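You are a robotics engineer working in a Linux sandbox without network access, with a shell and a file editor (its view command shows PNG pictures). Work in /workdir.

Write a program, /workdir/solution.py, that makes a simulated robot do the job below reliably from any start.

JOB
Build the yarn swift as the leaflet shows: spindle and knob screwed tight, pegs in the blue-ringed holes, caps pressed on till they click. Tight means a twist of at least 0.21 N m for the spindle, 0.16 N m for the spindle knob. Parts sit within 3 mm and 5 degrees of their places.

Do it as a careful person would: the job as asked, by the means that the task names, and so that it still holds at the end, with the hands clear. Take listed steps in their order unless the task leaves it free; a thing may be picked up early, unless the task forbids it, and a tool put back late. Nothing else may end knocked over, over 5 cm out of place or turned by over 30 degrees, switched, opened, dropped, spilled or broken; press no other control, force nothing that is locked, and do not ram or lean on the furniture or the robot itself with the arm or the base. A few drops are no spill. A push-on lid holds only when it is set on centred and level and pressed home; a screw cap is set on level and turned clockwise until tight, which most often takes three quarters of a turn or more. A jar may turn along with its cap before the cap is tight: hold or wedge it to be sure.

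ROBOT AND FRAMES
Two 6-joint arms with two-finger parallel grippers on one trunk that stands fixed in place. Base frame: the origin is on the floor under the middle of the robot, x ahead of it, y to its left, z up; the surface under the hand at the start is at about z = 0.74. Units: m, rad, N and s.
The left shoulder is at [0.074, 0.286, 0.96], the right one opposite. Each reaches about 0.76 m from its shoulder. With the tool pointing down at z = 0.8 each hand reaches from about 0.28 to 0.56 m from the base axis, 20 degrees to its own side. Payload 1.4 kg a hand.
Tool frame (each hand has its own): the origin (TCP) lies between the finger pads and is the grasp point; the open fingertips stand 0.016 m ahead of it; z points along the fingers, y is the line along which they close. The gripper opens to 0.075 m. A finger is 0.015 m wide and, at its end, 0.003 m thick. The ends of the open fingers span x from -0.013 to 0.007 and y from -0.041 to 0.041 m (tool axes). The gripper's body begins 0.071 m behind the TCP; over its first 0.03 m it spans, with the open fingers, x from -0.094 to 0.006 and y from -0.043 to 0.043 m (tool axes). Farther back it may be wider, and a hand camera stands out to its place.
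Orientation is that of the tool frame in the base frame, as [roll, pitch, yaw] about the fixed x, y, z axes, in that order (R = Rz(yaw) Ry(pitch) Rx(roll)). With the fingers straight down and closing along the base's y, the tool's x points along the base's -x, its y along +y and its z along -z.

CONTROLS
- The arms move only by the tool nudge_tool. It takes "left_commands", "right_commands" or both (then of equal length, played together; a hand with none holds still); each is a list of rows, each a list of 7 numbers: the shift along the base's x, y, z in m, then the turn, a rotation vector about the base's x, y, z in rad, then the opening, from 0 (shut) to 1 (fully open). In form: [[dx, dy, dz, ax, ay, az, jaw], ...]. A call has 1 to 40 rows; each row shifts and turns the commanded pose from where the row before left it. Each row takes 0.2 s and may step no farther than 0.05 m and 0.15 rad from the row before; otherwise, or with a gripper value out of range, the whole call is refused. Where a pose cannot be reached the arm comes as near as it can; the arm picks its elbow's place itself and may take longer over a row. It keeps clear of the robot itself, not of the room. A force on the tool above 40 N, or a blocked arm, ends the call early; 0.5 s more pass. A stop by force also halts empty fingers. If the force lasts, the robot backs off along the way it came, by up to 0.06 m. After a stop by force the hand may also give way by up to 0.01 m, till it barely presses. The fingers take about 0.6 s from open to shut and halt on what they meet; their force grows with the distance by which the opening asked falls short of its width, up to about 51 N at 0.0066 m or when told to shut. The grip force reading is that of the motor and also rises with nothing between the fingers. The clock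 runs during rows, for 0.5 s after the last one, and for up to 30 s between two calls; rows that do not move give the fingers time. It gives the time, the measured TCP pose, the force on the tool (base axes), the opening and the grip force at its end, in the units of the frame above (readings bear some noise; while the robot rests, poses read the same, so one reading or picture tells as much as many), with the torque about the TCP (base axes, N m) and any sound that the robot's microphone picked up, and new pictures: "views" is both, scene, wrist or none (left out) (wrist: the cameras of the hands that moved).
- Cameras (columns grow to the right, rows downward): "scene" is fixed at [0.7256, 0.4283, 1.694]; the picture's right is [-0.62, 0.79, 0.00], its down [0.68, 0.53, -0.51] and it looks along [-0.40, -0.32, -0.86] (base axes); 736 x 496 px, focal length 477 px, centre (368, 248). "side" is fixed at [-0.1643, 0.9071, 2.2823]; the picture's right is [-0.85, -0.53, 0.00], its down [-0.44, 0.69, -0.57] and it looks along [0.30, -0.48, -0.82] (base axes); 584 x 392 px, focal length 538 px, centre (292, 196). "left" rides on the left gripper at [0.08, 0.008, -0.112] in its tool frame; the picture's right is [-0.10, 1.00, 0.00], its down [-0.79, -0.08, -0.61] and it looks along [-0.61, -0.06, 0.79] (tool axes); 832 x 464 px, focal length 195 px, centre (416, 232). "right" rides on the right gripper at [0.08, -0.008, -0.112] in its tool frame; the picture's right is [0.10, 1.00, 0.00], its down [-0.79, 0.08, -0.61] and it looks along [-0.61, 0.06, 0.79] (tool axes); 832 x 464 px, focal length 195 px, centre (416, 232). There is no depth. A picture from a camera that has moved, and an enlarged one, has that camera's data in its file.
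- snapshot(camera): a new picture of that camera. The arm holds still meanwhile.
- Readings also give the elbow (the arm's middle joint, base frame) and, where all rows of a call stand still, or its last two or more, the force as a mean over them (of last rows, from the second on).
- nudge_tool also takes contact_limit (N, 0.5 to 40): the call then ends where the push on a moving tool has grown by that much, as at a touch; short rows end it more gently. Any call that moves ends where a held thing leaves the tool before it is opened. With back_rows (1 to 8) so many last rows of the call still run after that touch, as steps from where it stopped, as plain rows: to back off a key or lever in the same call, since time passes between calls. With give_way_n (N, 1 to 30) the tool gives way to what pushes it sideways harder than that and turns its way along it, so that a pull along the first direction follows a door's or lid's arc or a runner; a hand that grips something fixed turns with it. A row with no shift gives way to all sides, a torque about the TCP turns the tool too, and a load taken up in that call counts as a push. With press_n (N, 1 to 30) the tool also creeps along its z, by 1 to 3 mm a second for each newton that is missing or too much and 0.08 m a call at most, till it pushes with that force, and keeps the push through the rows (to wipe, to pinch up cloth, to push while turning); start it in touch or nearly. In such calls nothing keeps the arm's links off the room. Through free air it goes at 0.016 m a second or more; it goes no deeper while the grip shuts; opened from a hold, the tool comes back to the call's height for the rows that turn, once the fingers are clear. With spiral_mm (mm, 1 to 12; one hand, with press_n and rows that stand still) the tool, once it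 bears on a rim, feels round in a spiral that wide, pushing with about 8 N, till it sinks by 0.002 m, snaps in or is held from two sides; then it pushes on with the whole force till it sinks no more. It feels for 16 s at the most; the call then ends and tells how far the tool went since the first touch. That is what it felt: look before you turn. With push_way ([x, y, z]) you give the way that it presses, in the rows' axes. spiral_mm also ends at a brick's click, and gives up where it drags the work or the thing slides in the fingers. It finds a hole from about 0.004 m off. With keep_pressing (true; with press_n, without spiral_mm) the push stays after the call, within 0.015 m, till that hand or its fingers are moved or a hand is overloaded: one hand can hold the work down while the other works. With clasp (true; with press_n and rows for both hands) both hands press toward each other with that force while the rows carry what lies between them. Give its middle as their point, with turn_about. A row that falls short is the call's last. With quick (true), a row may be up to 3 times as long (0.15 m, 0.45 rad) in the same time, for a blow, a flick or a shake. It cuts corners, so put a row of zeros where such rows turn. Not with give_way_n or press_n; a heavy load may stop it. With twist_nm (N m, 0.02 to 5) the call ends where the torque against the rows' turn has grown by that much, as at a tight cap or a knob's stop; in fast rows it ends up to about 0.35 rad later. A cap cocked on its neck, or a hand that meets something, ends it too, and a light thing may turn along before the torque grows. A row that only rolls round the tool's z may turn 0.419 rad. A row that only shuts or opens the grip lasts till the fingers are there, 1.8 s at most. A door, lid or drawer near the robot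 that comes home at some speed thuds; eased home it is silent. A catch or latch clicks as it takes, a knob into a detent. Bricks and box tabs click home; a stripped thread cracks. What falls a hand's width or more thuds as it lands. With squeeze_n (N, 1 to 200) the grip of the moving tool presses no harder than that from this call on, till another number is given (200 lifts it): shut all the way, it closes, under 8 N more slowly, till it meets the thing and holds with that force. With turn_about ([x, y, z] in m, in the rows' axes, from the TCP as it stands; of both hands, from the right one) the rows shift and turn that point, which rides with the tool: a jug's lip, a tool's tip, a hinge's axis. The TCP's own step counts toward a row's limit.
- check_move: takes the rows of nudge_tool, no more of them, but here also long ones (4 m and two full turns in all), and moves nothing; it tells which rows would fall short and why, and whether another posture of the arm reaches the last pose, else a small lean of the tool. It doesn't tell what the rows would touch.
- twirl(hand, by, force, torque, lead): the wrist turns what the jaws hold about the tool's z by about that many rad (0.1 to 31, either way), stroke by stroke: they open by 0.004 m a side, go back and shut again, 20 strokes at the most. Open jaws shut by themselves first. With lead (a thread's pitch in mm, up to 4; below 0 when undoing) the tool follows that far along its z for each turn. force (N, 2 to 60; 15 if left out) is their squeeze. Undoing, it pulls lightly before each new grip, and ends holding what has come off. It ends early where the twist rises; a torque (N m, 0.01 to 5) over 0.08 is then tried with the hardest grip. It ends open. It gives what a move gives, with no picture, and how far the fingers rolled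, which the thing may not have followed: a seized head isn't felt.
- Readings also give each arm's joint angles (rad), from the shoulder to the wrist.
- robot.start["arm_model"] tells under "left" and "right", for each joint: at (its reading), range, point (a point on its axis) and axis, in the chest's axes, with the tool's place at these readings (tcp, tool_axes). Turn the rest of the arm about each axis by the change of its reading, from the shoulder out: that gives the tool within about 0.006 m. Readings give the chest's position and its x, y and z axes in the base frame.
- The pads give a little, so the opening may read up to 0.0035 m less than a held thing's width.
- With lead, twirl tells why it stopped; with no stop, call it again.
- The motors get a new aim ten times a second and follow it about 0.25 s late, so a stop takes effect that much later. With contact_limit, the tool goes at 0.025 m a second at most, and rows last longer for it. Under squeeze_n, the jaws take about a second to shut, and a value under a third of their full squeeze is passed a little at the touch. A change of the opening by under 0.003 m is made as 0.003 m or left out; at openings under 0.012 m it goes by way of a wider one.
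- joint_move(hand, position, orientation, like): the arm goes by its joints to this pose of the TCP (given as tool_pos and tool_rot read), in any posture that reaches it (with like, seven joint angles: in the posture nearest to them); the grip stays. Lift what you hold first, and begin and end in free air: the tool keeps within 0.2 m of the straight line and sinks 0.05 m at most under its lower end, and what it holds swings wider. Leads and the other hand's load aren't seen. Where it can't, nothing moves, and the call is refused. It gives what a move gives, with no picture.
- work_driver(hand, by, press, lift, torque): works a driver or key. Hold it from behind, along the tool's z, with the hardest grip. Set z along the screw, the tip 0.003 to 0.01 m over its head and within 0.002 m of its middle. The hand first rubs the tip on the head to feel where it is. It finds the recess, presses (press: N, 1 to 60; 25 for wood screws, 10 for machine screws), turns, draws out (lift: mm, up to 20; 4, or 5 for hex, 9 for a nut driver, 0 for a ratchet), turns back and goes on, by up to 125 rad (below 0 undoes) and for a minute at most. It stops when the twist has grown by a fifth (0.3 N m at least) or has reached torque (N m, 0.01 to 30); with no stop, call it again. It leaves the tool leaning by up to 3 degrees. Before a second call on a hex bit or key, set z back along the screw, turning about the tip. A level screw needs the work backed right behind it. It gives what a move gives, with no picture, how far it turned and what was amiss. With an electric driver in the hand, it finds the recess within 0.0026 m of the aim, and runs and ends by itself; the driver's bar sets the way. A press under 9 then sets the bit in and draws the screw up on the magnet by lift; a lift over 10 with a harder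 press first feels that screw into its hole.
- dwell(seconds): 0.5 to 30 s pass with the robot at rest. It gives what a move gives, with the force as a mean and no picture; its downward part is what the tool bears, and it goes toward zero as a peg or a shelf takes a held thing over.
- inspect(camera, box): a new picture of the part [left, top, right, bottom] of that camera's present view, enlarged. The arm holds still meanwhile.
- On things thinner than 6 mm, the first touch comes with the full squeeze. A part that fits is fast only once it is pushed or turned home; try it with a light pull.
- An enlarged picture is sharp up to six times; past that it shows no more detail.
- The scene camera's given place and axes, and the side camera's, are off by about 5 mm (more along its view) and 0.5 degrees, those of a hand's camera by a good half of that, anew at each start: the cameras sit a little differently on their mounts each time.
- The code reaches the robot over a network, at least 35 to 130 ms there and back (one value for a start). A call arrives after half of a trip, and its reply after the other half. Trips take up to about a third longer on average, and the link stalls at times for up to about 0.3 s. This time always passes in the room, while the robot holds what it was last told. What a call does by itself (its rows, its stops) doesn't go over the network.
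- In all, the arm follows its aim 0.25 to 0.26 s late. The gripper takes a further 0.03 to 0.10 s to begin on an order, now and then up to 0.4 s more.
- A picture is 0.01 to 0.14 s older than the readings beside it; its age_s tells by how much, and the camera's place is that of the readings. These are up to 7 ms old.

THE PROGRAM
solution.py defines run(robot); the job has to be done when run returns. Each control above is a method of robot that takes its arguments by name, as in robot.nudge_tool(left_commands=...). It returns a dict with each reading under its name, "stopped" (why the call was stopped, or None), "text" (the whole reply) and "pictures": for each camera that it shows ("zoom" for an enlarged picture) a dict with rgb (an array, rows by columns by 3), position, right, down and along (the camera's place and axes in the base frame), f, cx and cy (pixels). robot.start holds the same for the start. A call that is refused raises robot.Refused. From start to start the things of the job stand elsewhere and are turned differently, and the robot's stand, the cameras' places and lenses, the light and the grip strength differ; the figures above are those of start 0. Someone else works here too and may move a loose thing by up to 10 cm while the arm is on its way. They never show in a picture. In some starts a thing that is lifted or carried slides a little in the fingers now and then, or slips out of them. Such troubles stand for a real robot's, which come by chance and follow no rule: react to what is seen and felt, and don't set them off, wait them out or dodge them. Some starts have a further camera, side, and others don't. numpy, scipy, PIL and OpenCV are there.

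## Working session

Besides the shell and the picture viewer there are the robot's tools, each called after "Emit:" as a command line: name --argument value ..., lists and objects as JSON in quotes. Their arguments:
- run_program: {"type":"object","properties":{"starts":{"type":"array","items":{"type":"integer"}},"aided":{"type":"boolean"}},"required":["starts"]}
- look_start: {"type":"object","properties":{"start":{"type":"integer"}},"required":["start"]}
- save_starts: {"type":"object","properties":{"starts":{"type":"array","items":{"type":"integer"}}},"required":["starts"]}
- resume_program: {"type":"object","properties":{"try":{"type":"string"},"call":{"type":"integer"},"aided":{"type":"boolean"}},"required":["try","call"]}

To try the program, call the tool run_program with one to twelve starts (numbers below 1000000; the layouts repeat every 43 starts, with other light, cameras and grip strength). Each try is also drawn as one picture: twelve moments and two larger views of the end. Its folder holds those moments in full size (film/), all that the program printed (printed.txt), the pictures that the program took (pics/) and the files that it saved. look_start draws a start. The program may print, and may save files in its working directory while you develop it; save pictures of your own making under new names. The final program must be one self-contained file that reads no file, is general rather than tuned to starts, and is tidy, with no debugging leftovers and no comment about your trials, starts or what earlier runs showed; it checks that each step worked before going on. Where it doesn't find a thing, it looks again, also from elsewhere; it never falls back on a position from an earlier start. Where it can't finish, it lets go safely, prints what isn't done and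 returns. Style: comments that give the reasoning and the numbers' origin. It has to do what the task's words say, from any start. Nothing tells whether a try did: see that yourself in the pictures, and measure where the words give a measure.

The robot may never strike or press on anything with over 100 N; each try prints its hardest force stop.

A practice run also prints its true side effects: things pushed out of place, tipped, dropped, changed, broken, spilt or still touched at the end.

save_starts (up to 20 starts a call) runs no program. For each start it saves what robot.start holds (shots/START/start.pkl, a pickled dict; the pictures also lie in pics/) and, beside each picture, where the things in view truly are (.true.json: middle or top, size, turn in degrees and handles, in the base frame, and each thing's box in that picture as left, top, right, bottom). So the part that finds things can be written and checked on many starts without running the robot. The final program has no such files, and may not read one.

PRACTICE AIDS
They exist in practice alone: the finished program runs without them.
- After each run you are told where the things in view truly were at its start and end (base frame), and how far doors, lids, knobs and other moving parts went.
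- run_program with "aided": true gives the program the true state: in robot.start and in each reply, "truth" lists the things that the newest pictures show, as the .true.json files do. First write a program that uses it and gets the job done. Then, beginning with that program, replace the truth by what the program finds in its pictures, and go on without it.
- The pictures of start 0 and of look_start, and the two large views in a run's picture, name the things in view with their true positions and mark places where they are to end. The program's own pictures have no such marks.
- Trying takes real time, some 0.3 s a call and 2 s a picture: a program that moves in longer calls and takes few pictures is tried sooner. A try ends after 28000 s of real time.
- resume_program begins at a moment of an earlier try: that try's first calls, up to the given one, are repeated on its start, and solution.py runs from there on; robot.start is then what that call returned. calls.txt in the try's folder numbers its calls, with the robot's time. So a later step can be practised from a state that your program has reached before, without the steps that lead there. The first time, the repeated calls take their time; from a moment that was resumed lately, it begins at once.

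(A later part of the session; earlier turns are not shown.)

```bash
cd /workdir; cat src/a_geometry.py src/b_shapes.py src/c_vision.py
```

```text
import collections
import functools
import itertools

import cv2
import numpy as np
from scipy.spatial import ConvexHull
from scipy.spatial.transform import Rotation

MM = 0.001
DEG = np.pi / 180
X, Y, Z = np.eye(3)


class Trouble(Exception):
    """A step can't be done."""


class Lost(Exception):
    """The body given with it has left the fingers, or is no longer where it was."""


# ---------------------------------------------------------------- poses (4 x 4 matrices)

def rot(vector):
    return cv2.Rodrigues(np.asarray(vector, float))[0]


def rotvec(R):
    return Rotation.from_matrix(R).as_rotvec()


def unit(v):
    return v / (np.linalg.norm(v, axis=-1, keepdims=True) + 1e-12)


def norm(v):
    return float(np.linalg.norm(v))


def angle(a, b):
    return float(np.arccos(np.clip(unit(a) @ unit(b), -1, 1)))


def wrap(a, period=2 * np.pi):
    return (a + period / 2) % period - period / 2


def swing(a, b):
    """The smallest turn that takes direction a to direction b."""
    return rot(unit(np.cross(a, b)) * angle(a, b))


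def pose(p=(0, 0, 0), R=np.eye(3)):
    T = np.eye(4)
    T[:3, :3], T[:3, 3] = R, p
    return T


def flat(p, yaw=0.0):
    return pose(p, rot(Z * yaw))


def yaw_of(T):
    return float(np.arctan2(T[1, 0], T[0, 0]))


def inv(T):
    return pose(-T[:3, :3].T @ T[:3, 3], T[:3, :3].T)


def apply(T, points):
    return np.asarray(points) @ T[:3, :3].T + T[:3, 3]


def shifted(T, shift):
    return pose(T[:3, 3] + shift, T[:3, :3])


def turned(T, R, about):
    return pose(about + R @ (T[:3, 3] - about), R @ T[:3, :3])


def stepped(T, step):
    """T after a step: a shift, then a turn about T's origin, both in the outer frame's axes."""
    return pose(T[:3, 3] + step[:3], rot(step[3:]) @ T[:3, :3])


def step_between(A, B):
    return np.r_[B[:3, 3] - A[:3, 3], rotvec(B[:3, :3] @ A[:3, :3].T)]


def backed_off(hands, distance):
    """The hands' poses so far back along the most upward way on which their fingers pass what is between them."""
    across, hands = hands[..., :3, 1], hands.copy()
    hands[..., :3, 3] += distance * unit(Z - across * across[..., 2:])
    return hands


def spread(xy, z, tilt, yaw):
    """A pose's covariance from its standard deviations in mm and degrees."""
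    return np.diag(np.array([xy * MM, xy * MM, z * MM, tilt * DEG, tilt * DEG, yaw * DEG]) ** 2)


# ---------------------------------------------------------------- shapes
# All sizes are in mm and were measured in enlarged pictures of the parts.

# Each colour as log brightness against the table's mat, log(red / green) and log(green / blue).
COLOURS = {
    "mat": (0.0, -0.09, 0.2), "pale": (0.05, 0.16, 0.34), "dark": (-0.45, 0.22, 0.21),
    "grey": (0.05, -0.02, 0.02), "black": (-0.8, 0.01, 0.03), "steel": (0.1, 0.01, 0.03),
    "white": (0.33, 0.01, 0.03), "teal": (-0.1, -0.62, 0.01), "hole": (-1.3, 0.2, 0.2),
    "red": (-0.2, 0.53, 0.12), "blue": (-0.04, -0.15, -0.23), "yellow": (0.13, 0.03, 0.44),
    "paper": (0.25, 0.04, 0.09),
}
COLOUR = {name: i for i, name in enumerate(COLOURS)}
PALETTE = np.array(list(COLOURS.values()))


class Solid:
    """A convex piece of one colour: its faces as planes, its edges with the faces that meet there."""

    def __init__(self, corners, colour):
        self.corners = np.asarray(corners, float) * MM
        self.colour = COLOUR.get(colour, -1)
        hull = ConvexHull(self.corners)
        _, first, face = np.unique(hull.equations.round(6) + 0.0, axis=0, return_index=True, return_inverse=True)
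        self.planes = hull.equations[first]
        edges = [(*np.delete(triangle, k), face[i], face[j])
                 for i, triangle in enumerate(hull.simplices)
                 for k, j in enumerate(hull.neighbors[i]) if i < j and face[i] != face[j]]
        a, b, self.face_a, self.face_b = np.array(edges).T
        self.starts, self.ends = self.corners[a], self.corners[b]
        self.sharp = np.sum(self.planes[self.face_a, :3] * self.planes[self.face_b, :3], 1) < np.cos(50 * DEG)
        self.middle = (self.corners.min(0) + self.corners.max(0)) / 2
        self.radius = np.linalg.norm(self.corners - self.middle, axis=1).max()

    def height(self, points):
        """How far the points lie outside each face's plane."""
        return points @ self.planes[:, :3].T + self.planes[:, 3]

    def hit(self, eye, rays):
        """How far along each unit ray the solid begins (inf for a miss), and on which face."""
        rate = rays @ self.planes[:, :3].T
        t = -self.height(eye) / np.where(np.abs(rate) < 1e-9, 1e-9, rate)
        entry = np.where(rate < 0, t, -np.inf)
        near = entry.max(1)
        met = (near > 0) & (near < np.where(rate >= 0, t, np.inf).min(1))
        return np.where(met, near, np.inf), entry.argmax(1)


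def box(xs, ys, zs, colour):
    return Solid(list(itertools.product(xs, ys, zs)), colour)


def lathe(profile, colour, sides=32):
    """A turned piece about z from its (radius, height) profile."""
    turn = np.arange(sides) * 2 * np.pi / sides
    return Solid([(r * np.cos(a), r * np.sin(a), z) for r, z in profile for a in turn], colour)


def rod(radius, z0, z1, colour, sides=32):
    return lathe([(radius, z0), (radius, z1)], colour, sides)


class Shape:
    """Solids, and circles on them: (x, z, radius, +1 if seen from above else -1, inner, outer colour)."""

    def __init__(self, solids, circles=(), is_round=False, weight=0.0):
        self.solids, self.circles, self.is_round, self.weight = solids, circles, is_round, weight
        self.corners = np.vstack([solid.corners for solid in solids])
        self.low, self.high = self.corners.min(0), self.corners.max(0)
        self.middle = (self.low + self.high) / 2
        self.radius = np.linalg.norm(self.corners - self.middle, axis=1).max()

    def points(self):
        """Points on the edges, some 6 mm apart, to test for contact with."""
        points = np.vstack([np.linspace(a, b, int(norm(b - a) / 0.006) + 2)
                            for solid in self.solids for a, b in zip(solid.starts, solid.ends)])
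        points = np.vstack([self.corners, points])
        return points[np.unique(np.round(points / 0.004), axis=0, return_index=True)[1]]

    def filling(self):
        """Points spread evenly through the shape, and their colours."""
        points = np.random.default_rng(0).uniform(self.low, self.high, (20000, 3))
        inside = np.array([(solid.height(points).max(1) < 0) & (solid.colour >= 0) for solid in self.solids])
        chosen = np.flatnonzero(inside.any(0))[:int(np.clip(self.radius / MM * 1.5, 80, 1000))]
        return points[chosen], np.array([solid.colour for solid in self.solids])[inside.argmax(0)[chosen]]

    def bulk(self):
        """The middle of what has the main colour."""
        points, colours = self.filling
        return points[colours == np.bincount(colours).argmax()].mean(0)

    def gap(self, points, enough):
        """The least distance of the points from the shape, up to enough; a little short beside its edges."""
        points = points[np.all((points > self.low - enough) & (points < self.high + enough), 1)]
        return min([enough] + [solid.height(points).max(1).min() for solid in self.solids if len(points)])


def lapped_bar(length, width, height, colour, notch_up, hole=0.0, rings=False, extra=()):
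    """A bar along x, its origin under its middle. The half-lap notch has 0.4 mm of play a side."""
    ys, notch = (-width / 2, width / 2), width / 2 + 0.4
    web = (0, height / 2) if notch_up else (height / 2, height)
    solids = [box((-length / 2, -notch), ys, (0, height), colour), box((notch, length / 2), ys, (0, height), colour),
              box((-notch, notch), ys, web, colour), *extra]
    circles = [(0, web[1], hole, 1, "hole", colour)] if hole else []
    if rings:
        for side, (x, ring) in itertools.product((-1, 1), ((90, "white"), (120, "yellow"), (150, "blue"), (180, "red"))):
            circles += [(side * x, height, 9.6, 1, ring, colour), (side * x, height, 4.4, 1, "hole", ring)]
    return Shape(solids, circles, weight=1.5)


PALE_FOOT = lapped_bar(280, 40, 24, "pale", True, extra=[rod(3.8, 12, 38, "steel", 16)])
DARK_FOOT = lapped_bar(280, 40, 24, "dark", False, hole=4.6)
PALE_ARM = lapped_bar(400, 36, 20, "pale", True, hole=6.6, rings=True)
DARK_ARM = lapped_bar(400, 36, 20, "dark", False, hole=6.6, rings=True)
BLUE_HOLES = np.array([(-150, 0, 6), (150, 0, 6)]) * MM
SPINDLE = Shape([lathe([(14.6, 0), (15.7, 1.1), (15.7, 18)], "black"), lathe([(6, 18), (6, 49.8), (4.8, 51)], "steel", 24),
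                 lathe([(3.9, 51), (3.9, 61.8), (2.7, 63)], "steel", 16)], is_round=True)
BUSH = Shape([rod(22, 0, 12, "white", 48)], [(0, 12, 6.4, 1, "grey", "white")], is_round=True)
KNOB = Shape([rod(11, 0, 8, "black"), lathe([(17.9, 8), (17.9, 21.2), (16.7, 22)], "black", 10)], is_round=True)
PEG = Shape([lathe([(2.5, 0), (4, 1.5), (4, 14)], "pale", 16), rod(7.8, 14, 109, "pale", 24),
             lathe([(4, 109), (4, 115.8), (2.8, 117)], "pale", 16)], is_round=True)
TENON = 14 * MM
CAP = Shape([lathe([(15, 0), (15, 14), (11, 17.5), (5, 19.6)], "teal")], is_round=True)
RACK = Shape([box((-140, 140), (-100, 100), (0, 8), "grey"), box((90, 130), (-100, 100), (8, 24), "grey")])
RACK_PLATE = 8 * MM
RACK_HOLES = np.array([(110, y, 10) for y in (-75, -25, 25, 75)]) * MM
FULL_RACK = Shape(RACK.solids + [Solid((solid.corners + hole) / MM, "pale") for hole in RACK_HOLES for solid in PEG.solids[1:2]])
REST = Shape([box((-110, 110), (-100, 100), (0, 6), "grey"), box((-98, -82), (-100, 100), (6, 16), "grey"),
              box((82, 98), (-100, 100), (6, 16), "grey")])
TABLE = Shape([box((-386, 386), (-626, 626), (-20, 0), "mat"), box((-398, 398), (-638, 638), (-20, -0.3), "pale")])
LEAFLET = Shape([Solid([(x + back, y, z) for x, z in ((0, 0), (150, 262)) for back in (0, 5) for y in (-210, 210)], "paper"),
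                 Solid([(x, y, z) for x, z in ((10, 0), (195, 0), (130, 210)) for y in (-205, 205)], None)])


# The point between the pads, 7.5 mm short of the fingertips, that is brought onto a part's axis.
PAD = np.array([-1, 0, 7]) * MM


@functools.cache
def hand_shape(opening_mm):
    """Fingers, body and camera in the tool frame. A finger is a wedge: (z, back x, front x, thickness)."""
    cuts = ((14.5, -6, 5, 3), (-13, -26, 6, 7.5), (-45, -46, 7, 23), (-72, -90, 8, 24))
    solids = [Solid([(x, side * (opening_mm / 2 + y), z) for z, back, front, thick in pair
                     for x in (back, front) for y in (0, thick)], "black")
              for side in (-1, 1) for pair in zip(cuts, cuts[1:])]
    return Shape(solids + [box((-94, 7), (-46, 46), (-90, -66), "black"), box((-77, -11), (-33, 33), (-200, -90), None),
                           box((66, 94), (-21, 21), (-128, -100), None), box((-11, 80), (-15, 15), (-160, -115), None)])


# The arm's links and the robot's stand, a little larger than they look; check_move gave the stand's extent.
LINK_SHAPES = [Shape([rod(45, -30, 294, None, 8)]), Shape([rod(52, -30, 282, None, 8)]),
               Shape([box((-38, 38), (-45, 45), (-35, 107), None), box((-100, -38), (-36, 36), (35, 108), None)])]
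STAND = Shape([box((-150, 168), (-460, 460), (-190, -103), None), box((-60, 50), (-60, 60), (-103, 500), None),
               *(box((10, 110), (y - 50, y + 50), (-103, 40), None) for y in (-300, 300))])


# ---------------------------------------------------------------- pictures and model fitting

class Body:
    """A rigid thing and its pose in its parent's frame (the base frame if there is none).

    cov tells how sure that pose is, and play how far it may have changed by the next look.
    A part that is built in has the goal that it fills.
    """

    def __init__(self, name, shape=None, T=None, parent=None, cov=None):
        self.name, self.shape, self.parent = name, shape, parent
        self.local = np.eye(4) if T is None else T
        self.cov = self.play = cov
        self.goal = None

    @property
    def T(self):
        return self.local if self.parent is None else self.parent.T @ self.local

    @property
    def p(self):
        return self.T[:3, 3]

    @property
    def axis(self):
        return self.T[:3, 2]

    @property
    def middle(self):
        return apply(self.T, self.shape.middle)

    def put(self, T, cov=None):
        self.local = T if self.parent is None else inv(self.parent.T) @ T
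        self.cov = self.cov if cov is None else cov

    def attach(self, parent):
        T, self.parent = self.T, parent
        self.put(T)

    def rides_on(self, other):
        return self is other or (self.parent is not None and self.parent.rides_on(other))


class Picture:
    """A picture, the body of its camera (x right, y down, z along the view) and the robot's bodies in its way."""

    def __init__(self, data, camera, robot):
        self.rgb = np.array(data["rgb"], np.float32)
        # In bright light pale wood's red is cut off at 255; it is put back as 1.17 times its green.
        red, green, blue = np.moveaxis(self.rgb, -1, 0)
        np.maximum(red, 1.17 * green, out=red, where=(red > 248) & (blue < 0.83 * green))
        self.camera, self.robot = camera, robot
        self.f, self.centre = data["f"], np.array([data["cx"], data["cy"]])
        self.size = np.array(self.rgb.shape[1::-1])

    def keep(self):
        """Part the picture from its camera, so that it stays good when the hand moves on."""
        old = self.camera
        self.camera = Body("still", T=old.T, cov=old.cov)
        self.robot = [Body(body.name, body.shape, body.local, body.parent and self.camera) for body in self.robot]
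        return self

    def project(self, points):
        seen = apply(inv(self.camera.T), points)
        return self.centre + self.f * seen[..., :2] / np.maximum(seen[..., 2:], 1e-4)

    def rays(self, pixels):
        ahead = (np.asarray(pixels, float) - self.centre) / self.f
        return unit(np.concatenate([ahead, np.ones_like(ahead[..., :1])], -1)) @ self.camera.T[:3, :3].T

    def on_plane(self, pixels, z):
        rays, eye = self.rays(pixels), self.camera.p
        return eye + rays * (z - eye[2]) / np.minimum(rays[..., 2:], -1e-3)

    def holds(self, pixels, margin=2):
        return np.all((pixels > margin) & (pixels < self.size - margin), -1)

    def sample(self, pixels):
        grid = (pixels - 0.5).astype(np.float32)
        return cv2.remap(self.rgb, grid[..., 0], grid[..., 1], cv2.INTER_LINEAR, borderMode=cv2.BORDER_REPLICATE)


def tones_of(rgb):
    """Colours as in COLOURS. The 10 added levels keep dark grain from counting."""
    r, g, b = np.moveaxis(np.log(rgb + 10), -1, 0)
    return np.stack([(r + g + b) / 3, r - g, g - b], -1)


def camera_pose(data):
    axes = np.array([data["right"], data["down"], data["along"]]).T
    return pose(data["position"], Rotation.from_matrix(axes).as_matrix())


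def trace(bodies, eye, rays):
    """What each ray meets first: distance, body and solid (by index), colour (each -1 for none), face normal."""
    distance, normal = np.full(len(rays), np.inf), np.zeros((len(rays), 3))
    owner, piece, colour = np.full((3, len(rays)), -1)
    for index, body in enumerate(bodies):
        T = body.T
        start, ways = apply(inv(T), eye), rays @ T[:3, :3]
        for number, solid in enumerate(body.shape.solids):
            to = solid.middle - start
            near = np.flatnonzero((to @ to - np.maximum(ways @ to, 0) ** 2 < solid.radius ** 2)
                                  | (to @ to < solid.radius ** 2))
            if len(near):
                t, face = solid.hit(start, ways[near])
                first = t < distance[near]
                near = near[first]
                distance[near], owner[near], piece[near], colour[near] = t[first], index, number, solid.colour
                normal[near] = solid.planes[face[first], :3] @ T[:3, :3].T
    return distance, owner, piece, colour, normal


def edge_points(shape, eye, spacing):
    """Points along the edges that face an eye: place, direction, and (solid, -1, -1) or a circle's (-1, colours)."""
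    points, ways, kinds = [], [], []
    for number, solid in enumerate(shape.solids):
        facing = solid.height(eye) > 0
        a, b = facing[solid.face_a], facing[solid.face_b]
        shown = np.flatnonzero((a != b) | (a & solid.sharp))
        if not len(shown):
            continue
        spans = solid.ends[shown] - solid.starts[shown]
        lengths = np.linalg.norm(spans, axis=1)
        ends = np.cumsum(lengths)
        at = np.arange(spacing / 2, ends[-1], spacing)
        edge = np.searchsorted(ends, at)
        points.append(solid.ends[shown][edge] - spans[edge] * ((ends[edge] - at) / lengths[edge])[:, None])
        ways.append(unit(spans[edge]))
        kinds.append(np.tile([number, -1, -1], (len(at), 1)))
    for x, z, radius, side, inner, outer in shape.circles:
        # A circle is left out if it faces away, or is too small or too foreshortened to show.
        if radius * MM * side * unit(eye - np.array([x, 0, z]) * MM)[2] > 0.5 * spacing:
            turn = np.linspace(0, 2 * np.pi, max(8, int(2 * np.pi * radius * MM / spacing)), endpoint=False)
            out = np.c_[np.cos(turn), np.sin(turn), 0 * turn]
            points.append((np.array([x, 0, z]) + radius * out) * MM)
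            ways.append(np.cross(Z * side, out))
            kinds.append(np.tile([-1, COLOUR[inner], COLOUR[outer]], (len(turn), 1)))
    return np.vstack(points), np.vstack(ways), np.vstack(kinds)


class Edges:
    """The edges of one body that a picture should show, and where along their normals they are found."""

    def __init__(self, picture, body, bodies):
        self.picture, self.body = picture, body
        T, eye = body.T, picture.camera.p
        size = body.shape.radius
        spacing = max(3 * norm(body.middle - eye) / picture.f, size / 25 if size < 0.1 else size / 50)
        local, ways, kinds = edge_points(body.shape, apply(inv(T), eye), spacing)
        points = apply(T, local)
        pixels = picture.project(points)
        along = picture.project(points + 0.1 * MM * ways @ T[:3, :3].T) - pixels
        keep = picture.holds(pixels, 5) & ((points - eye) @ picture.camera.axis > 0.02)
        local, points, pixels, kinds = local[keep], points[keep], pixels[keep], kinds[keep]
        normals = unit(along[keep])[:, ::-1] * [-1, 1]
        distance = np.linalg.norm(points - eye, axis=1)
        scale = picture.f / ((points - eye) @ picture.camera.axis)

        # A ray on either side of an edge tells what lies there, and whether something hides the edge.
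        aside = normals * np.maximum(1.0, 0.5 * MM * scale)[:, None]
        both = trace(bodies + picture.robot, eye, picture.rays(np.vstack([pixels - aside, pixels + aside])))
        depth, owner, piece, colour, face = (np.stack(np.split(value, 2), 1) for value in both)
        own, circle = owner == bodies.index(body), kinds[:, 0] < 0
        itself = own & ((piece == kinds[:, :1]) | circle[:, None])
        beyond = depth - distance[:, None]
        hidden = (~itself & (beyond < -2 * MM)).any(1) | (circle & (beyond < -5 * MM).any(1))
        seamless = ((colour[:, 0] == colour[:, 1]) & (np.abs(beyond) < 5 * MM).all(1)
                    & (np.sum(face[:, 0] * face[:, 1], 1) > 0.8))
        keep = ~hidden & np.where(circle, own.all(1), itself.any(1) & ~seamless)
        colour = np.where(circle[:, None], kinds[:, 1:], colour)
        # Small parts are often seen against the room or an arm, whose colours are unknown.
        keep &= (colour >= 0).all(1) | body.shape.is_round
        self.local, self.normals, self.colours, self.scale = local[keep], normals[keep], colour[keep], scale[keep]
        self.unsure = (self.colours[:, 0] == self.colours[:, 1]) | (self.colours < 0).any(1)
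        self.found, self.weight = pixels[keep], np.zeros(keep.sum())

    def search(self, reach):
        """Take the best step between the two expected colours within reach (m) of each edge point."""
        if not len(self.local):
            return
        picture = self.picture
        pixels = picture.project(apply(self.body.T, self.local))
        limit = np.clip(reach * self.scale, 2.5, 60)
        stride = np.maximum(0.7, limit / 16)[:, None]
        offsets = np.arange(-22, 23) * stride
        line = pixels[:, None] + offsets[..., None] * self.normals[:, None]
        beside = self.normals[:, None, ::-1] * [-1, 1] * np.maximum(1.0, 0.3 * MM * self.scale)[:, None, None]
        tones = tones_of(np.mean([picture.sample(line + k * beside) for k in (-1, 0, 1)], 0))
        before = (tones[:, 1:-7] + tones[:, 2:-6]) / 2
        after = (tones[:, 6:-2] + tones[:, 7:-1]) / 2
        offsets = offsets[:, 4:-4]

        # Shade changes brightness much and hue little, so hue counts threefold.
        weights = np.array([1, 3, 3])
        step = (after - before) * weights
        slope = np.sum((tones[:, 5:-3] - tones[:, 3:-5]) * weights * unit(step), -1)
        expected, known = PALETTE[self.colours][:, None], (self.colours >= 0)[:, None]
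        leeway = 0.06 + 0.3 * np.abs(expected[..., 1:])
        misfit = np.sum(known[..., None] * ((np.stack([before, after], 2)[..., 1:] - expected[..., 1:]) / leeway) ** 2, (2, 3))
        misfit += known.all(2) * ((step[..., 0] - expected[..., 1, 0] + expected[..., 0, 0]) / 0.5) ** 2
        strength = np.linalg.norm(step, axis=-1)
        score = strength ** 2 / (strength ** 2 + 0.15 ** 2) / (1 + misfit / 6) ** 2
        peak = (slope >= np.roll(slope, 1, 1)) & (slope >= np.roll(slope, -1, 1)) & (slope > 0.04)
        score *= peak & (np.abs(offsets) <= limit[:, None]) & picture.holds(line[:, 4:-4], 3)
        best = np.argmax(score * np.sqrt(np.minimum(slope, 0.6).clip(0)) * np.exp(-0.7 * (offsets / limit[:, None]) ** 2), 1)
        best = best.clip(1, offsets.shape[1] - 2)
        rows = np.arange(len(best))
        low, top, high = (slope[rows, best + k] for k in (-1, 0, 1))
        between = np.clip(0.5 * (low - high) / np.minimum(low - 2 * top + high, -1e-6), -0.5, 0.5)
        self.found = pixels + self.normals * (offsets[rows, best] + between * stride[:, 0])[:, None]
        self.weight = score[rows, best] * np.where(self.unsure, 0.5, 1.0)

    def misses(self):
        """How far each edge lies from where it was found (m, across the view), and how that grows as it moves."""
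        picture = self.picture
        points = apply(self.body.T, self.local)
        camera = picture.camera.T
        seen = apply(inv(camera), points)
        pixels = picture.centre + picture.f * seen[:, :2] / seen[:, 2:]
        slant = -np.sum(self.normals * seen[:, :2], 1) / seen[:, 2]
        rate = np.c_[self.normals, slant] @ camera[:3, :3].T
        return points, np.sum((pixels - self.found) * self.normals, 1) / self.scale, rate

    def matched(self):
        """For each edge that is sure to show, whether it was found where the model has it.

        A peg over pale wood has few of these, and so has a small part in the fingers or on the swift, seen
        against the room. Their other edges count too where they are found.
        """
        found = (np.abs(self.misses()[1]) < 0.5 * MM + 0.8 / self.scale) & (self.weight > 0.1)
        lenient = self.body.shape is PEG or (self.body.shape.is_round and self.body.parent is not None)
        return found[~self.unsure | (found & lenient)]


def spin_of(body):
    """The part of a step that turns a body about its own axis, as a matrix."""
    way = np.r_[0, 0, 0, body.local[:3, 2]]
    return np.outer(way, way)


def fit(pictures, fitted, free, bodies, reaches):
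    """Move the free bodies (parts, hands, cameras) till the fitted ones' edges lie on the pictures' edges.

    Each free body is held to its former pose by its covariance, which is then replaced by the new one.
    The search narrows through the given reaches (mm). Returns each fitted body's matched share and count.
    """
    former = [body.T if body.parent is None else body.local for body in free]
    # The knob's ten corners show its spin, which may be any; other round parts show none, so theirs is held fast.
    priors = [np.linalg.inv(body.cov + 0.1 * spin_of(body) * (body.shape is KNOB)) for body in free]
    for reach in reaches:
        seen = [Edges(picture, body, bodies) for picture in pictures for body in fitted]
        seen = [edges for edges in seen if len(edges.local)]
        for edges in seen:
            edges.search(reach * MM)
        for width in (0.6, 0.35, 0.25):
            H, g = np.zeros((6 * len(free),) * 2), np.zeros(6 * len(free))
            for edges in seen:
                points, miss, rate = edges.misses()
                # An edge is good to 0.3 px and 0.15 mm; beyond some 30 points of a body, errors are shared.
                noise = np.hypot(0.3 / edges.scale, 0.15 * MM)
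                scatter = np.maximum(noise, 0.25 * reach * MM)
                weight = edges.weight / (1 + (miss / np.maximum(2 * noise, width * reach * MM)) ** 2) ** 2
                weight /= scatter ** 2 * max(1, len(miss) / 30)
                J = np.zeros((len(miss), 6 * len(free)))
                for i, body in enumerate(free):
                    sign = int(edges.body.rides_on(body)) - int(edges.picture.camera.rides_on(body))
                    if sign:
                        axes = np.eye(3) if body.parent is None else body.parent.T[:3, :3]
                        J[:, 6 * i:6 * i + 6] = sign * np.c_[rate @ axes, np.cross(points - body.p, rate) @ axes]
                H += J.T @ (J * weight[:, None])
                g += J.T @ (weight * miss)
            for i, body in enumerate(free):
                block = slice(6 * i, 6 * i + 6)
                H[block, block] += priors[i]
                g[block] += priors[i] @ step_between(former[i], body.local)
                if body.shape is not None and body.shape.is_round and body.shape is not KNOB:
                    H[block, block] += 1e4 * spin_of(body)
            cov = np.linalg.inv(H)
            for body, step in zip(free, (-cov @ g).reshape(-1, 6)):
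                body.local = stepped(body.local, step)
    for i, body in enumerate(free):
        body.cov = cov[6 * i:6 * i + 6, 6 * i:6 * i + 6]
    matches = {body: np.concatenate([edges.matched() for edges in seen if edges.body is body] + [[]]) for body in fitted}
    return {body: (match.mean() if len(match) else 0.0, len(match)) for body, match in matches.items()}
```

```bash
cd /workdir; cat src/d_kinematics.py src/e_arm.py src/f_search.py
```

```text
# ---------------------------------------------------------------- kinematics
# Lengths (m) and ranges are those of robot.start["arm_model"]. The joints, from the shoulder out:
# swing about z, three bends in the arm's plane, a sideways tilt, and the roll.

SHOULDER = np.array([0.02, 0, 0])
LINKS = np.array([0.264, 0.2523, 0.074])
ELBOW_KINK = 0.2403
WRIST_TO_TCP = np.array([0.0443, 0, 0.1667])
LOWEST = np.array([-2.58, -1.535, 0.035, -1.535, -1.535, -2.059])
HIGHEST = np.array([2.58, 2.059, 3.054, 1.535, 1.535, 2.059])
DOWN = np.diag([-1.0, 1.0, -1.0])


def skeleton(q):
    """Shoulder, elbow, wrist bend and wrist, in the frame of the arm's foot."""
    leans = np.array([q[1], q[1] + q[2] - ELBOW_KINK, q[1] + q[2] + q[3]])
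    links = LINKS[:, None] * np.c_[np.sin(leans), np.zeros(3), np.cos(leans)]
    return np.cumsum(np.vstack([SHOULDER, links]), 0) @ rot(Z * q[0]).T


def forward(q):
    R = rot(Z * q[0]) @ rot(Y * (q[1] + q[2] + q[3])) @ rot(X * q[4]) @ rot(Z * q[5])
    return pose(skeleton(q)[-1] + R @ WRIST_TO_TCP, R)


def inverse(T):
    """The elbow-up joint angles for a TCP pose, or for an array of poses; one too far away gives a straight arm."""
    x, y, z = np.moveaxis(T[..., :3, 3] - T[..., :3, :3] @ WRIST_TO_TCP, -1, 0)
    heading = np.arctan2(y, x)
    cos, sin = np.cos(heading)[..., None], np.sin(heading)[..., None]
    ahead, aside = cos * T[..., 0, :3] + sin * T[..., 1, :3], cos * T[..., 1, :3] - sin * T[..., 0, :3]
    pitch = np.arctan2(ahead[..., 2], T[..., 2, 2]) % (2 * np.pi)
    out, up = np.hypot(x, y) - SHOULDER[0] - LINKS[2] * np.sin(pitch), z - LINKS[2] * np.cos(pitch)
    bend = np.arccos(np.clip((out ** 2 + up ** 2 - LINKS[0] ** 2 - LINKS[1] ** 2) / (2 * LINKS[0] * LINKS[1]), -1, 1))
    lean = np.arctan2(out, up) - np.arctan2(LINKS[1] * np.sin(bend), LINKS[0] + LINKS[1] * np.cos(bend))
    elbow = bend + ELBOW_KINK
    return np.stack([heading, lean, elbow, pitch - lean - elbow, -np.arcsin(np.clip(aside[..., 2], -1, 1)),
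                     np.arctan2(aside[..., 0], aside[..., 1])], -1)


def slack(q):
    """How far the joints are from their limits (rad), and the wrist (0.1 m) from where the arm is too straight to lift well."""
    stretch = LINKS[:2].sum() * (np.cos(0.3 / 2) - np.cos((q[..., 2] - ELBOW_KINK) / 2))
    return np.minimum(np.minimum(q - LOWEST, HIGHEST - q).min(-1), stretch / 0.1)


# ---------------------------------------------------------------- an arm, and where it truly is

# The ways in which an arm differs from its readings, as slices of one error vector: each joint's
# zero, the pose of the arm's foot, the camera on its mount, each joint's backlash, and what is left
# over at one resting place. A Kalman filter learns them from every picture of the hand's camera.
ZEROS, FOOT, MOUNT, BACKLASH, PASSING = (slice(i, i + 6) for i in range(0, 30, 6))
ERROR_SPREAD = np.r_[np.array([1.5, 1.5, 1.5, 3, 2, 3]) * DEG, [10 * MM] * 3, [1 * DEG] * 3,
                     [1.5 * MM] * 3, [0.3 * DEG] * 3, [0.1 * DEG] * 6, [0.07 * DEG] * 6]
# Each joint is a spring (N m / rad) with dry friction. Both follow from how far the readings trail
# the command, in free air and against the table.
STIFFNESS = np.array([80, 80, 80, 10, 10, 10])
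FULL_OPENING = 0.075


def friction(q):
    """How far short of its aim each joint stops. The shoulder's friction grows with the reach that it bears."""
    return np.array([0.19, 0.35 + 0.8 * norm(forward(q)[:2, 3]), 0.3, 0.25, 0.33, 0.29]) * DEG


class Arm:
    def __init__(self, robot, side):
        self.robot, self.side = robot, side
        start = robot.start
        self.chest = pose(start["chest position"], np.array(start["chest axes"]).T)
        self.foot = self.chest @ pose([0.06, 0.3 if side == "left" else -0.3, 0])
        self.mirror = np.ones(6) if side == "left" else np.array([-1, 1, 1, 1, -1, -1])
        self.error, self.doubt = np.zeros(30), np.diag(ERROR_SPREAD ** 2)
        self.q = self.read_joints(start)
        self.mount = inv(self.foot @ forward(self.q)) @ camera_pose(start["pictures"][side])
        self.aim, self.way, self.opening = self.q.copy(), np.zeros(6), FULL_OPENING
        self.camera = Body(side + " camera")
        self.hand = Body(side + " hand", parent=self.camera)
        self.held, self.sounds, self.mishaps = None, "", []
        self.take_in(start)

    # ---- readings

    def read_joints(self, reply):
        turn = Rotation.from_euler("xyz", reply[self.side + "_tool_rot"]).as_matrix()
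        return inverse(inv(self.foot) @ pose(reply[self.side + "_tool_pos"], turn))

    def take_in(self, reply):
        q = self.read_joints(reply)
        moved, self.q, self.reply = q - self.q, q, reply
        self.way = np.clip(self.way + moved / (0.15 * DEG), -1, 1)
        keep = np.ones(30)
        keep[PASSING] = np.exp(-np.abs(moved) / (1.5 * DEG))
        self.error *= keep
        self.doubt = self.doubt * np.outer(keep, keep) + np.diag((1 - keep ** 2) * ERROR_SPREAD ** 2)
        self.doubt[ZEROS, ZEROS] += np.eye(6) * (0.05 * DEG) ** 2 * norm(moved)
        self.width = reply[self.side + "_grip_width"]
        self.sounds += "".join(line for line in reply["text"].splitlines() if line.startswith("heard"))
        self.hand.shape = hand_shape(round(self.width / MM))
        self.place_bodies()

    def true_tcp(self, q, error=None):
        error = self.error if error is None else error
        return stepped(self.foot, error[FOOT]) @ forward(q + error[ZEROS] - error[BACKLASH] * self.way + error[PASSING])

    def true_camera(self, error):
        return self.true_tcp(self.q, error) @ stepped(self.mount, error[MOUNT])

    def place_bodies(self):
        T = self.true_camera(self.error)
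        self.rates = np.array([step_between(T, self.true_camera(self.error + 1e-5 * e)) for e in np.eye(30)]).T / 1e-5
        self.camera.put(T, self.rates @ self.doubt @ self.rates.T + spread(0.1, 0.1, 0.02, 0.02))
        self.hand.put(self.true_tcp(self.q))
        self.expected = T, self.camera.cov

    def learn(self):
        """Take over what a fit has made of the camera's pose."""
        T, cov = self.expected
        gain = self.doubt @ self.rates.T @ np.linalg.inv(cov)
        self.error = self.error + gain @ step_between(T, self.camera.T)
        self.doubt = self.doubt - gain @ (cov - self.camera.cov) @ gain.T
        self.place_bodies()

    def joints_for(self, T):
        """The readings at which the TCP is truly at T."""
        error = self.error
        return inverse(inv(stepped(self.foot, error[FOOT])) @ T) - error[ZEROS] + error[BACKLASH] * self.way - error[PASSING]

    @property
    def grasp(self):
        """The hand's pose in the frame of what it holds."""
        return inv(self.held.T) @ self.hand.T

    def outline(self, q, opening=None):
        """The hand, wrist, forearm and upper arm as bodies, at these readings."""
        hand = Body("hand", hand_shape(round((self.width if opening is None else opening) / MM)), self.true_tcp(q))
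        joints = apply(stepped(self.foot, self.error[FOOT]), skeleton(q + self.error[ZEROS]))
        across = self.foot[:3, :3] @ rot(Z * (q + self.error[ZEROS])[0]) @ Y
        links = [Body("link", shape, pose(a, np.c_[np.cross(across, along), across, along]))
                 for shape, a, along in zip(LINK_SHAPES, joints, unit(np.diff(joints, axis=0)))]
        return [hand, *links[::-1]]

    # ---- moving

    def spring(self, q, force, point, torque=np.zeros(3)):
        """How far the aim must lie past q to exert this force, at this point of the tool frame, and torque."""
        T = forward(q) @ pose(point)
        rates = np.array([step_between(T, forward(q + 1e-5 * e) @ pose(point)) for e in np.eye(6)]) / 1e-5
        return rates @ np.r_[force, torque] / STIFFNESS

    def sag(self, q):
        if self.held is None:
            return np.zeros(6)
        return self.spring(q, Z * self.held.shape.weight, apply(inv(self.grasp), self.held.shape.middle))

    def send(self, aims):
        """Take the commanded pose through these joint angles, one row for each."""
        for first in range(0, len(aims), 40):
            poses = [self.foot @ forward(q) for q in [self.aim, *aims[first:first + 40]]]
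            rows = [[*map(float, step_between(a, b)), self.opening / FULL_OPENING] for a, b in zip(poses, poses[1:])]
            try:
                self.take_in(self.robot.nudge_tool(**{self.side + "_commands": rows}))
            except self.robot.Refused as refusal:
                raise Trouble(f"a move was refused: {refusal}") from None
            self.aim = self.q if self.reply["stopped"] else aims[first:first + 40][-1]
            if self.held and self.width < 0.005:
                raise Lost(self.held)
            if self.reply["stopped"] or ("leant on" in self.reply["text"] and not self.near_mishap()):
                self.mishaps.append(self.q)
                raise Trouble(f"the {self.side} arm met something: {self.reply['stopped'] or 'it leant on it'}")

    def near_mishap(self):
        """Whether the arm is still on its way out from its last mishap."""
        return any(norm(self.q - q) < 0.3 for q in self.mishaps[-1:])

    def run(self, path, pace):
        """Take the aim through a path of joint angles, in rows of up to 0.04 m and 0.13 rad at full pace."""
        aims = [self.aim]
        for q in path:
            start = aims[-1]
            poses = [forward(start + (q - start) * share) for share in np.linspace(0, 1, 7)]
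            steps = [step_between(a, b) for a, b in zip(poses, poses[1:])]
            count = int(6 * max(max(norm(step[:3]) / 0.04, norm(step[3:]) / 0.13) for step in steps) / pace) + 1
            aims += [start + (q - start) * (i + 1) / count for i in range(count)]
        self.send(aims[1:])

    def steer(self, path, pace=1.0, press=None):
        """Take the readings through a path: each joint is aimed past its goal by its sag and friction.

        With press, it is aimed farther still, so that the held part bears down with so many newtons.
        """
        aims, last = [], self.q
        lag = np.clip(self.aim - self.q - self.sag(self.q), -friction(self.q), friction(self.q))
        for q in path:
            share = np.clip((q - last) / (0.1 * DEG), -1, 1)
            lag = lag + np.abs(share) * (np.sign(share) * friction(q) - lag)
            aims.append(q + self.sag(q) + lag + (self.spring(q, -Z * press, self.working_point) if press else 0))
            last = q
        self.run(aims, pace)
        if press is None:
            # What is still amiss in free air shows where the command really stands; a millimetre or two are mere scatter.
            far = norm((forward(self.q) - forward(last))[:3, 3]) > 0.006
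            if far: print("AMISS", off(forward(self.q), forward(last)))  #dbg
            self.aim = self.aim + (0.8 if far else 0.2) * (self.q - last)

    @property
    def working_point(self):
        return inv(self.grasp)[:3, 3] if self.held else np.zeros(3)

    def line(self, T, pace=0.5, press=None):
        """Move the TCP straight to its true pose T."""
        step = step_between(self.hand.T, T)
        count = int(max(norm(step[:3]) / 0.02, norm(step[3:]) / 0.1)) + 1
        path = [self.joints_for(stepped(self.hand.T, step * (i + 1) / count)) for i in range(count)]
        self.steer(path, pace, press)

    def push(self, force):
        """Bear down harder by so many newtons for half a second, and ease off again.

        That is done in one call, since a call that ends with the arm so far behind its command counts as blocked.
        """
        self.run([self.aim + self.spring(self.q, -Z * force, self.working_point)] * 3 + [self.aim], 0.5)

    def rise(self, height):
        """Lift what is held, or draw the fingers off, by as much of this height as the arm reaches."""
        for share in (1, 0.7, 0.4):
            T = shifted(self.hand.T, Z * height * share) if self.held else backed_off(self.hand.T, height * share)
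            if slack(self.joints_for(T)) > -0.02:
                return self.line(T)

    def jaws(self, opening):
        self.opening = float(np.clip(opening, 0, FULL_OPENING))
        self.send([self.aim] * 2)


# ---------------------------------------------------------------- finding things anywhere in a picture

TABLE_TOP = 0.74
# The tilts (degrees) at which each part comes to rest on a flat top, or leans on the edge of a plate.
TILTS = {SPINDLE: (0, 105), KNOB: (0, 52, 90, 180), BUSH: (0, 20), CAP: (0, 25, 90, 180), PEG: (90,),
         **dict.fromkeys((PALE_FOOT, DARK_FOOT, PALE_ARM, DARK_ARM), (0, 30, -30, 90, -90, 180))}


class Evidence:
    """For each pixel, at half size: how much better a colour would suit it than what is known to lie there.

    Once the table is known, the room beyond it doesn't count.
    """

    def __init__(self, picture, things):
        self.picture = picture
        width, height = picture.size // 2
        tones = tones_of(cv2.resize(picture.rgb[:height * 2, :width * 2], (width, height), interpolation=cv2.INTER_AREA))
        tones = tones.reshape(-1, 3)
        self.rays = picture.rays(np.stack(np.meshgrid(np.arange(width), np.arange(height)), -1).reshape(-1, 2) * 2 + 1)
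        self.depth, owner, _, known, _ = trace(things + picture.robot, picture.camera.p, self.rays)

        # Exposure and colour cast differ from picture to picture; the mat and the grey plates tell them.
        leeway = np.c_[np.full(len(PALETTE), 0.22), 0.04 + 0.22 * np.abs(PALETTE[:, 1:])].astype(np.float32)
        presumed = np.where(owner < 0, COLOUR["mat"] if not things else -1, known)
        offset = tones - PALETTE[presumed]
        plain = np.isin(presumed, [COLOUR["mat"], COLOUR["grey"]]) & (np.abs(offset / leeway[presumed])[:, 1:] < 1.7).all(1)
        palette = PALETTE + (np.median(offset[plain], 0) if plain.sum() > 50 else np.median(offset[:, 0]) * X)
        burnt_out = tones_of(np.full(3, 255))
        palette[palette[:, 0] > burnt_out[0]] = burnt_out
        self.cost = np.stack([np.log1p(np.square((tones - colour) / room) @ np.full(3, 1 / 3, np.float32))
                              for colour, room in zip(palette.astype(np.float32), leeway)], 1)
        self.unknown = self.cost.min(1) + 1
        self.standing = np.minimum(self.unknown, np.where(owner < 0, np.inf, self.cost[np.arange(len(known)), known]))
        self.depth[(owner >= len(things)) | ((known < 0) & bool(things))] = 0

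    def add(self, body):
        depth, _, _, known, _ = trace([body], self.picture.camera.p, self.rays)
        nearer = np.flatnonzero(depth < self.depth)
        self.depth[nearer] = depth[nearer] * (known[nearer] >= 0)
        self.standing[nearer] = np.minimum(self.unknown[nearer], self.cost[nearer, known[nearer]])

    def at(self, points, colours):
        """The gain at these points, from -0.5 to 1, and whether they would be seen."""
        picture = self.picture
        seen = apply(inv(picture.camera.T).astype(np.float32), points.astype(np.float32))
        width, height = picture.size // 2
        scale = np.float32(picture.f / 2) / np.maximum(seen[..., 2], 1e-3)
        column, row = ((seen[..., i] * scale + np.float32(picture.centre[i] / 2)).astype(np.int32) for i in (0, 1))
        inside = (column > 0) & (column < width) & (row > 0) & (row < height)
        index = (row * width + column) * inside
        inside &= np.sqrt(np.square(seen) @ np.ones(3, np.float32)) < self.depth[index] + 0.004
        return np.clip(self.standing[index] - self.cost[index, colours], -0.5, 1) * inside, inside


def support(views, points, colours):
    """How well the views bear out these colours at each row of points: each view adds 1 at best."""
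    return np.sum([view.at(points, colours)[0].mean(-1) for view in views], 0)


def yaws(first, last, step):
    return np.array([rot(Z * a * DEG) for a in np.arange(first, last + 0.1, step)])


def likely_poses(bench, views, shape, turns, floors, count):
    """Distinct poses in which the shape, turned in one of these ways and on one of these floors, suits the views."""
    (points, colours), random = shape.filling, bench.random
    points = points - shape.bulk
    step = np.clip(np.sort(shape.high - shape.low)[1] / 3, 0.006, 0.05)
    # The table's rim is left out: its glare can look like any pale part.
    mat = np.meshgrid(*(np.arange(-half, half, step) for half in TABLE.high[:2] - 0.025), 0)
    grid = apply(bench.things[0].T, np.stack(mat, -1).reshape(-1, 3))[:, :2]
    heights = -((shape.corners - shape.bulk) @ turns.transpose(0, 2, 1))[..., 2].min(1)

    # Only places near the shape's main colour are worth trying in every turn.
    places = np.vstack([np.c_[grid, np.full(len(grid), floor)] for floor in floors])
    around = random.normal(0, step, (12, 3)) * [1, 1, 0] + Z * heights.mean()
    promise = np.sum([view.at(places[:, None] + around, np.bincount(colours).argmax())[0].clip(0).sum(1) for view in views], 0)
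    places = places[np.argsort(-promise)[:max(300, 200000 // (len(turns) * 60))]]
    middles = np.vstack([places + Z * height for height in heights])
    scores = np.concatenate([support(views, places[:, None] + Z * height + points[:60] @ turn.T, colours[:60])
                             for turn, height in zip(turns, heights)])

    # Each of the best is bettered by drawing poses round it, ever closer, and taking the mean of the best.
    poses = []
    for _ in range(4 * count):
        if len(poses) == count or scores.max() <= 0:
            break
        middle, turn = middles[scores.argmax()], turns[scores.argmax() // len(places)]
        first = middle
        for size in (1, 0.8, 0.5, 0.3, 0.15):
            tries = middle + random.normal(0, size * (shape.high - shape.low) / 6, (60, 3)) @ turn.T * [1, 1, 0]
            spins = Rotation.from_rotvec(random.normal(0, size * 0.05, (60, 1)) * Z).as_matrix() @ turn
            top = np.argsort(-support(views, tries[:, None] + points @ spins.transpose(0, 2, 1), colours))[:6]
            middle, turn = tries[top].mean(0), Rotation.from_matrix(spins[top]).mean().as_matrix()
        for place in (first, middle):
            scores[np.all(np.abs((middles - place) @ turn) < (shape.high - shape.low) / 3 + step, 1)] = 0
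        if all(norm(apply(T, shape.bulk) - middle) > 0.015 for T in poses):
            poses.append(pose(middle - turn @ shape.bulk, turn))
    return poses


def other_poses(shape, T):
    """Other poses in which a thing may rest where it was seen: tilted any way if round, rolled or slid along if a bar."""
    if shape.is_round:
        turns = [turn @ rot(Y * tilt * DEG) for tilt in TILTS[shape] for turn in yaws(0, 330 if tilt % 180 else 0, 30)]
    else:
        turns = [T[:3, :3] @ rot(X * roll * DEG) for roll in TILTS.get(shape, (0,))]
    slides = np.arange(-0.105, 0.11, 0.015) if shape in TILTS and not shape.is_round else []
    return [pose(apply(T, shape.bulk) - turn @ shape.bulk, turn) for turn in turns] + [T @ pose(X * slide) for slide in slides]


def gaps_under(points, things):
    """How high each point is over the table, a plate or a bar of the swift."""
    eye = points.mean(0) + 10 * Z
    floors = [thing for thing in things if thing.shape in (TABLE, RACK, REST)
              or (thing.goal and not thing.shape.is_round and thing.middle[2] < points[:, 2].min())]
    return np.minimum(trace(floors, eye, unit(points - eye))[0] - np.linalg.norm(points - eye, axis=1), points[:, 2] - TABLE_TOP)


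def resting(body, things):
    """The body's pose at rest, and how sure that is: flat if it is then borne all round, else let down at its tilt."""
    tilt = angle(body.axis, Z)
    if not 40 * DEG < tilt < 140 * DEG:
        T = turned(body.T, swing(body.axis, Z * np.sign(body.axis[2])), body.middle)
        points = apply(T, body.shape.points)
        # An upright peg stands in a hole, on its shoulder.
        points = points[np.abs(points[:, 2] - points[:, 2].min() - TENON * (body.shape is PEG)) < 0.1 * MM]
        gaps = gaps_under(points, things)
        borne = (points - body.middle)[gaps < gaps.min() + 1 * MM]
        around = np.sort(np.arctan2(borne[:, 1], borne[:, 0]))
        if np.diff(around, append=around[0] + 2 * np.pi).max() < 178 * DEG:
            return shifted(T, -Z * gaps.min()), spread(5, 0.7, 0.3, 3)
    more = min(np.array(TILTS[body.shape]) * DEG - tilt, key=abs)
    T = turned(body.T, rot(unit(np.cross(Z, body.axis)) * more * (body.shape.is_round and abs(more) < 10 * DEG)), body.middle)
    return shifted(T, -Z * gaps_under(apply(T, body.shape.points), things).min()), spread(5, 0.7, 2, 3)


def overlap(a, b):
    """The share of one body's bulk that lies inside another."""
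    points = apply(inv(b.T) @ a.T, a.shape.filling[0])
    return np.mean(np.any([solid.height(points).max(1) < 0 for solid in b.shape.solids], 0))


def proof(shape, share):
    """What a matched share is worth. Half of a peg's edges fit along any pale bar."""
    return share ** 2 if shape is PEG else share


def settle(pictures, shape, T, cov, things):
    """The pose near T in which the shape's edges suit the pictures best: their matched share, and a body there."""
    def fitted(start, pictures, reaches, cov=cov):
        trial = Body("trial", shape, start, cov=cov)
        share, count = fit(pictures, [trial], [trial], things + [trial], reaches)[trial]
        # Few edges prove little, a part seldom lies on its side or its back, and it never sinks into the table.
        seldom = angle(trial.axis, Z) > (135 if shape in (SPINDLE, KNOB, PEG) else 60) * DEG
        sunk = max(0, TABLE_TOP - apply(trial.T, shape.corners)[:, 2].min() - 0.03 * shape.radius)
        matched[trial] = share * count
        return proof(shape, share) * count / (count + 10) * (0.75 if seldom else 1) / (1 + (sunk / 0.01) ** 2), trial

    def sharpness(picture):
        distance = max(0.05, (T[:3, 3] - picture.camera.p) @ picture.camera.axis)
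        return picture.holds(picture.project(T[:3, 3])) * picture.f / distance

    def share(trial):
        return trial[0]

    reaches, matched = (8, 4, 2, 1) if shape.is_round else (40, 20, 10, 5, 2), {}
    best = fitted(T, pictures, reaches)
    if best[0] < (0.75 if shape in TILTS else 0.6):
        nearest = sorted(pictures, key=sharpness)[-3:]
        starts = other_poses(shape, T if shape.is_round else best[1].T)
        trials = sorted((fitted(start, nearest, (8, 4)) for start in starts), key=share)
        other = max((fitted(trial.T, pictures, reaches[-4:]) for _, trial in trials[-4:]), key=share)
        # A pose doesn't win by hiding the edges that don't suit it.
        best = other if other[0] > best[0] + 0.04 and matched[other[1]] > 0.8 * matched[best[1]] else best
    if shape in TILTS:
        T, cov = resting(best[1], things)
        trial = fitted(T, pictures, reaches[-3:], cov)
        best = trial if trial[0] > best[0] - 0.12 and T[2, 3] > best[1].p[2] - 0.02 else best
    return best


def find(bench, views, bodies):
    """Seek bodies of one colour anywhere in the views, and give them the places that suit them best together."""
    options = {}
    for shape in dict.fromkeys(body.shape for body in bodies):
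        if shape.is_round:
            turns = yaws(0, 170, 10) @ rot(Y * 90 * DEG) if shape is PEG else yaws(0, 0, 1)
            tops = {round(bar.p[2] + bar.shape.solids[0].corners[:, 2].max(), 2) for bar in bench.things if bar.goal and not bar.shape.is_round}
            floors, cov = [TABLE_TOP, TABLE_TOP + RACK_PLATE, *tops], spread(6, 6, 15, 15)
        elif shape in TILTS:
            turns, floors, cov = yaws(0, 175, 5), [TABLE_TOP, TABLE_TOP + REST.high[2]], spread(25, 8, 8, 4)
        else:
            turns, floors, cov = yaws(-30, 30, 5), [TABLE_TOP], spread(25, 0.3, 0.1, 4)
        options[shape] = [(0.1, None)]
        # A peg that has slipped may have dropped into a hole.
        holes = [thing.T @ pose(hole) for thing in bench.things if shape is PEG
                 for hole in {RACK: RACK_HOLES, PALE_ARM: BLUE_HOLES, DARK_ARM: BLUE_HOLES}.get(thing.shape, ())]
        for T in likely_poses(bench, views, shape, turns, floors, len(bodies) + 2 + len(views) // 6) + holes:
            share, trial = settle([view.picture for view in views], shape, T, cov, bench.things)
            points, colours = shape.filling
            gain, seen = np.sum([np.mean(view.at(apply(trial.T, points), colours), 1) for view in views], 0)
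            if max(overlap(trial, body) for body in bench.things) < 0.3 or shape not in TILTS:
                options[shape].append((share * np.sqrt(max(0, gain) / (seen + 0.3)), trial))

    @functools.cache
    def apart(a, b):
        return None in (a, b) or max(overlap(a, b), overlap(b, a)) < 0.15

    choices = [choice for choice in itertools.product(*(options[body.shape] for body in bodies))
               if all(apart(a, b) for (_, a), (_, b) in itertools.combinations(choice, 2))]
    for body, (_, trial) in zip(bodies, max(choices, key=lambda choice: sum(score for score, _ in choice))):
        if trial:
            body.put(trial.T, trial.cov + spread(2, 0.5, 0.2, 0.5))
            body.play = trial.play
            bench.things.append(body)
            for view in views:
                view.add(body)
```

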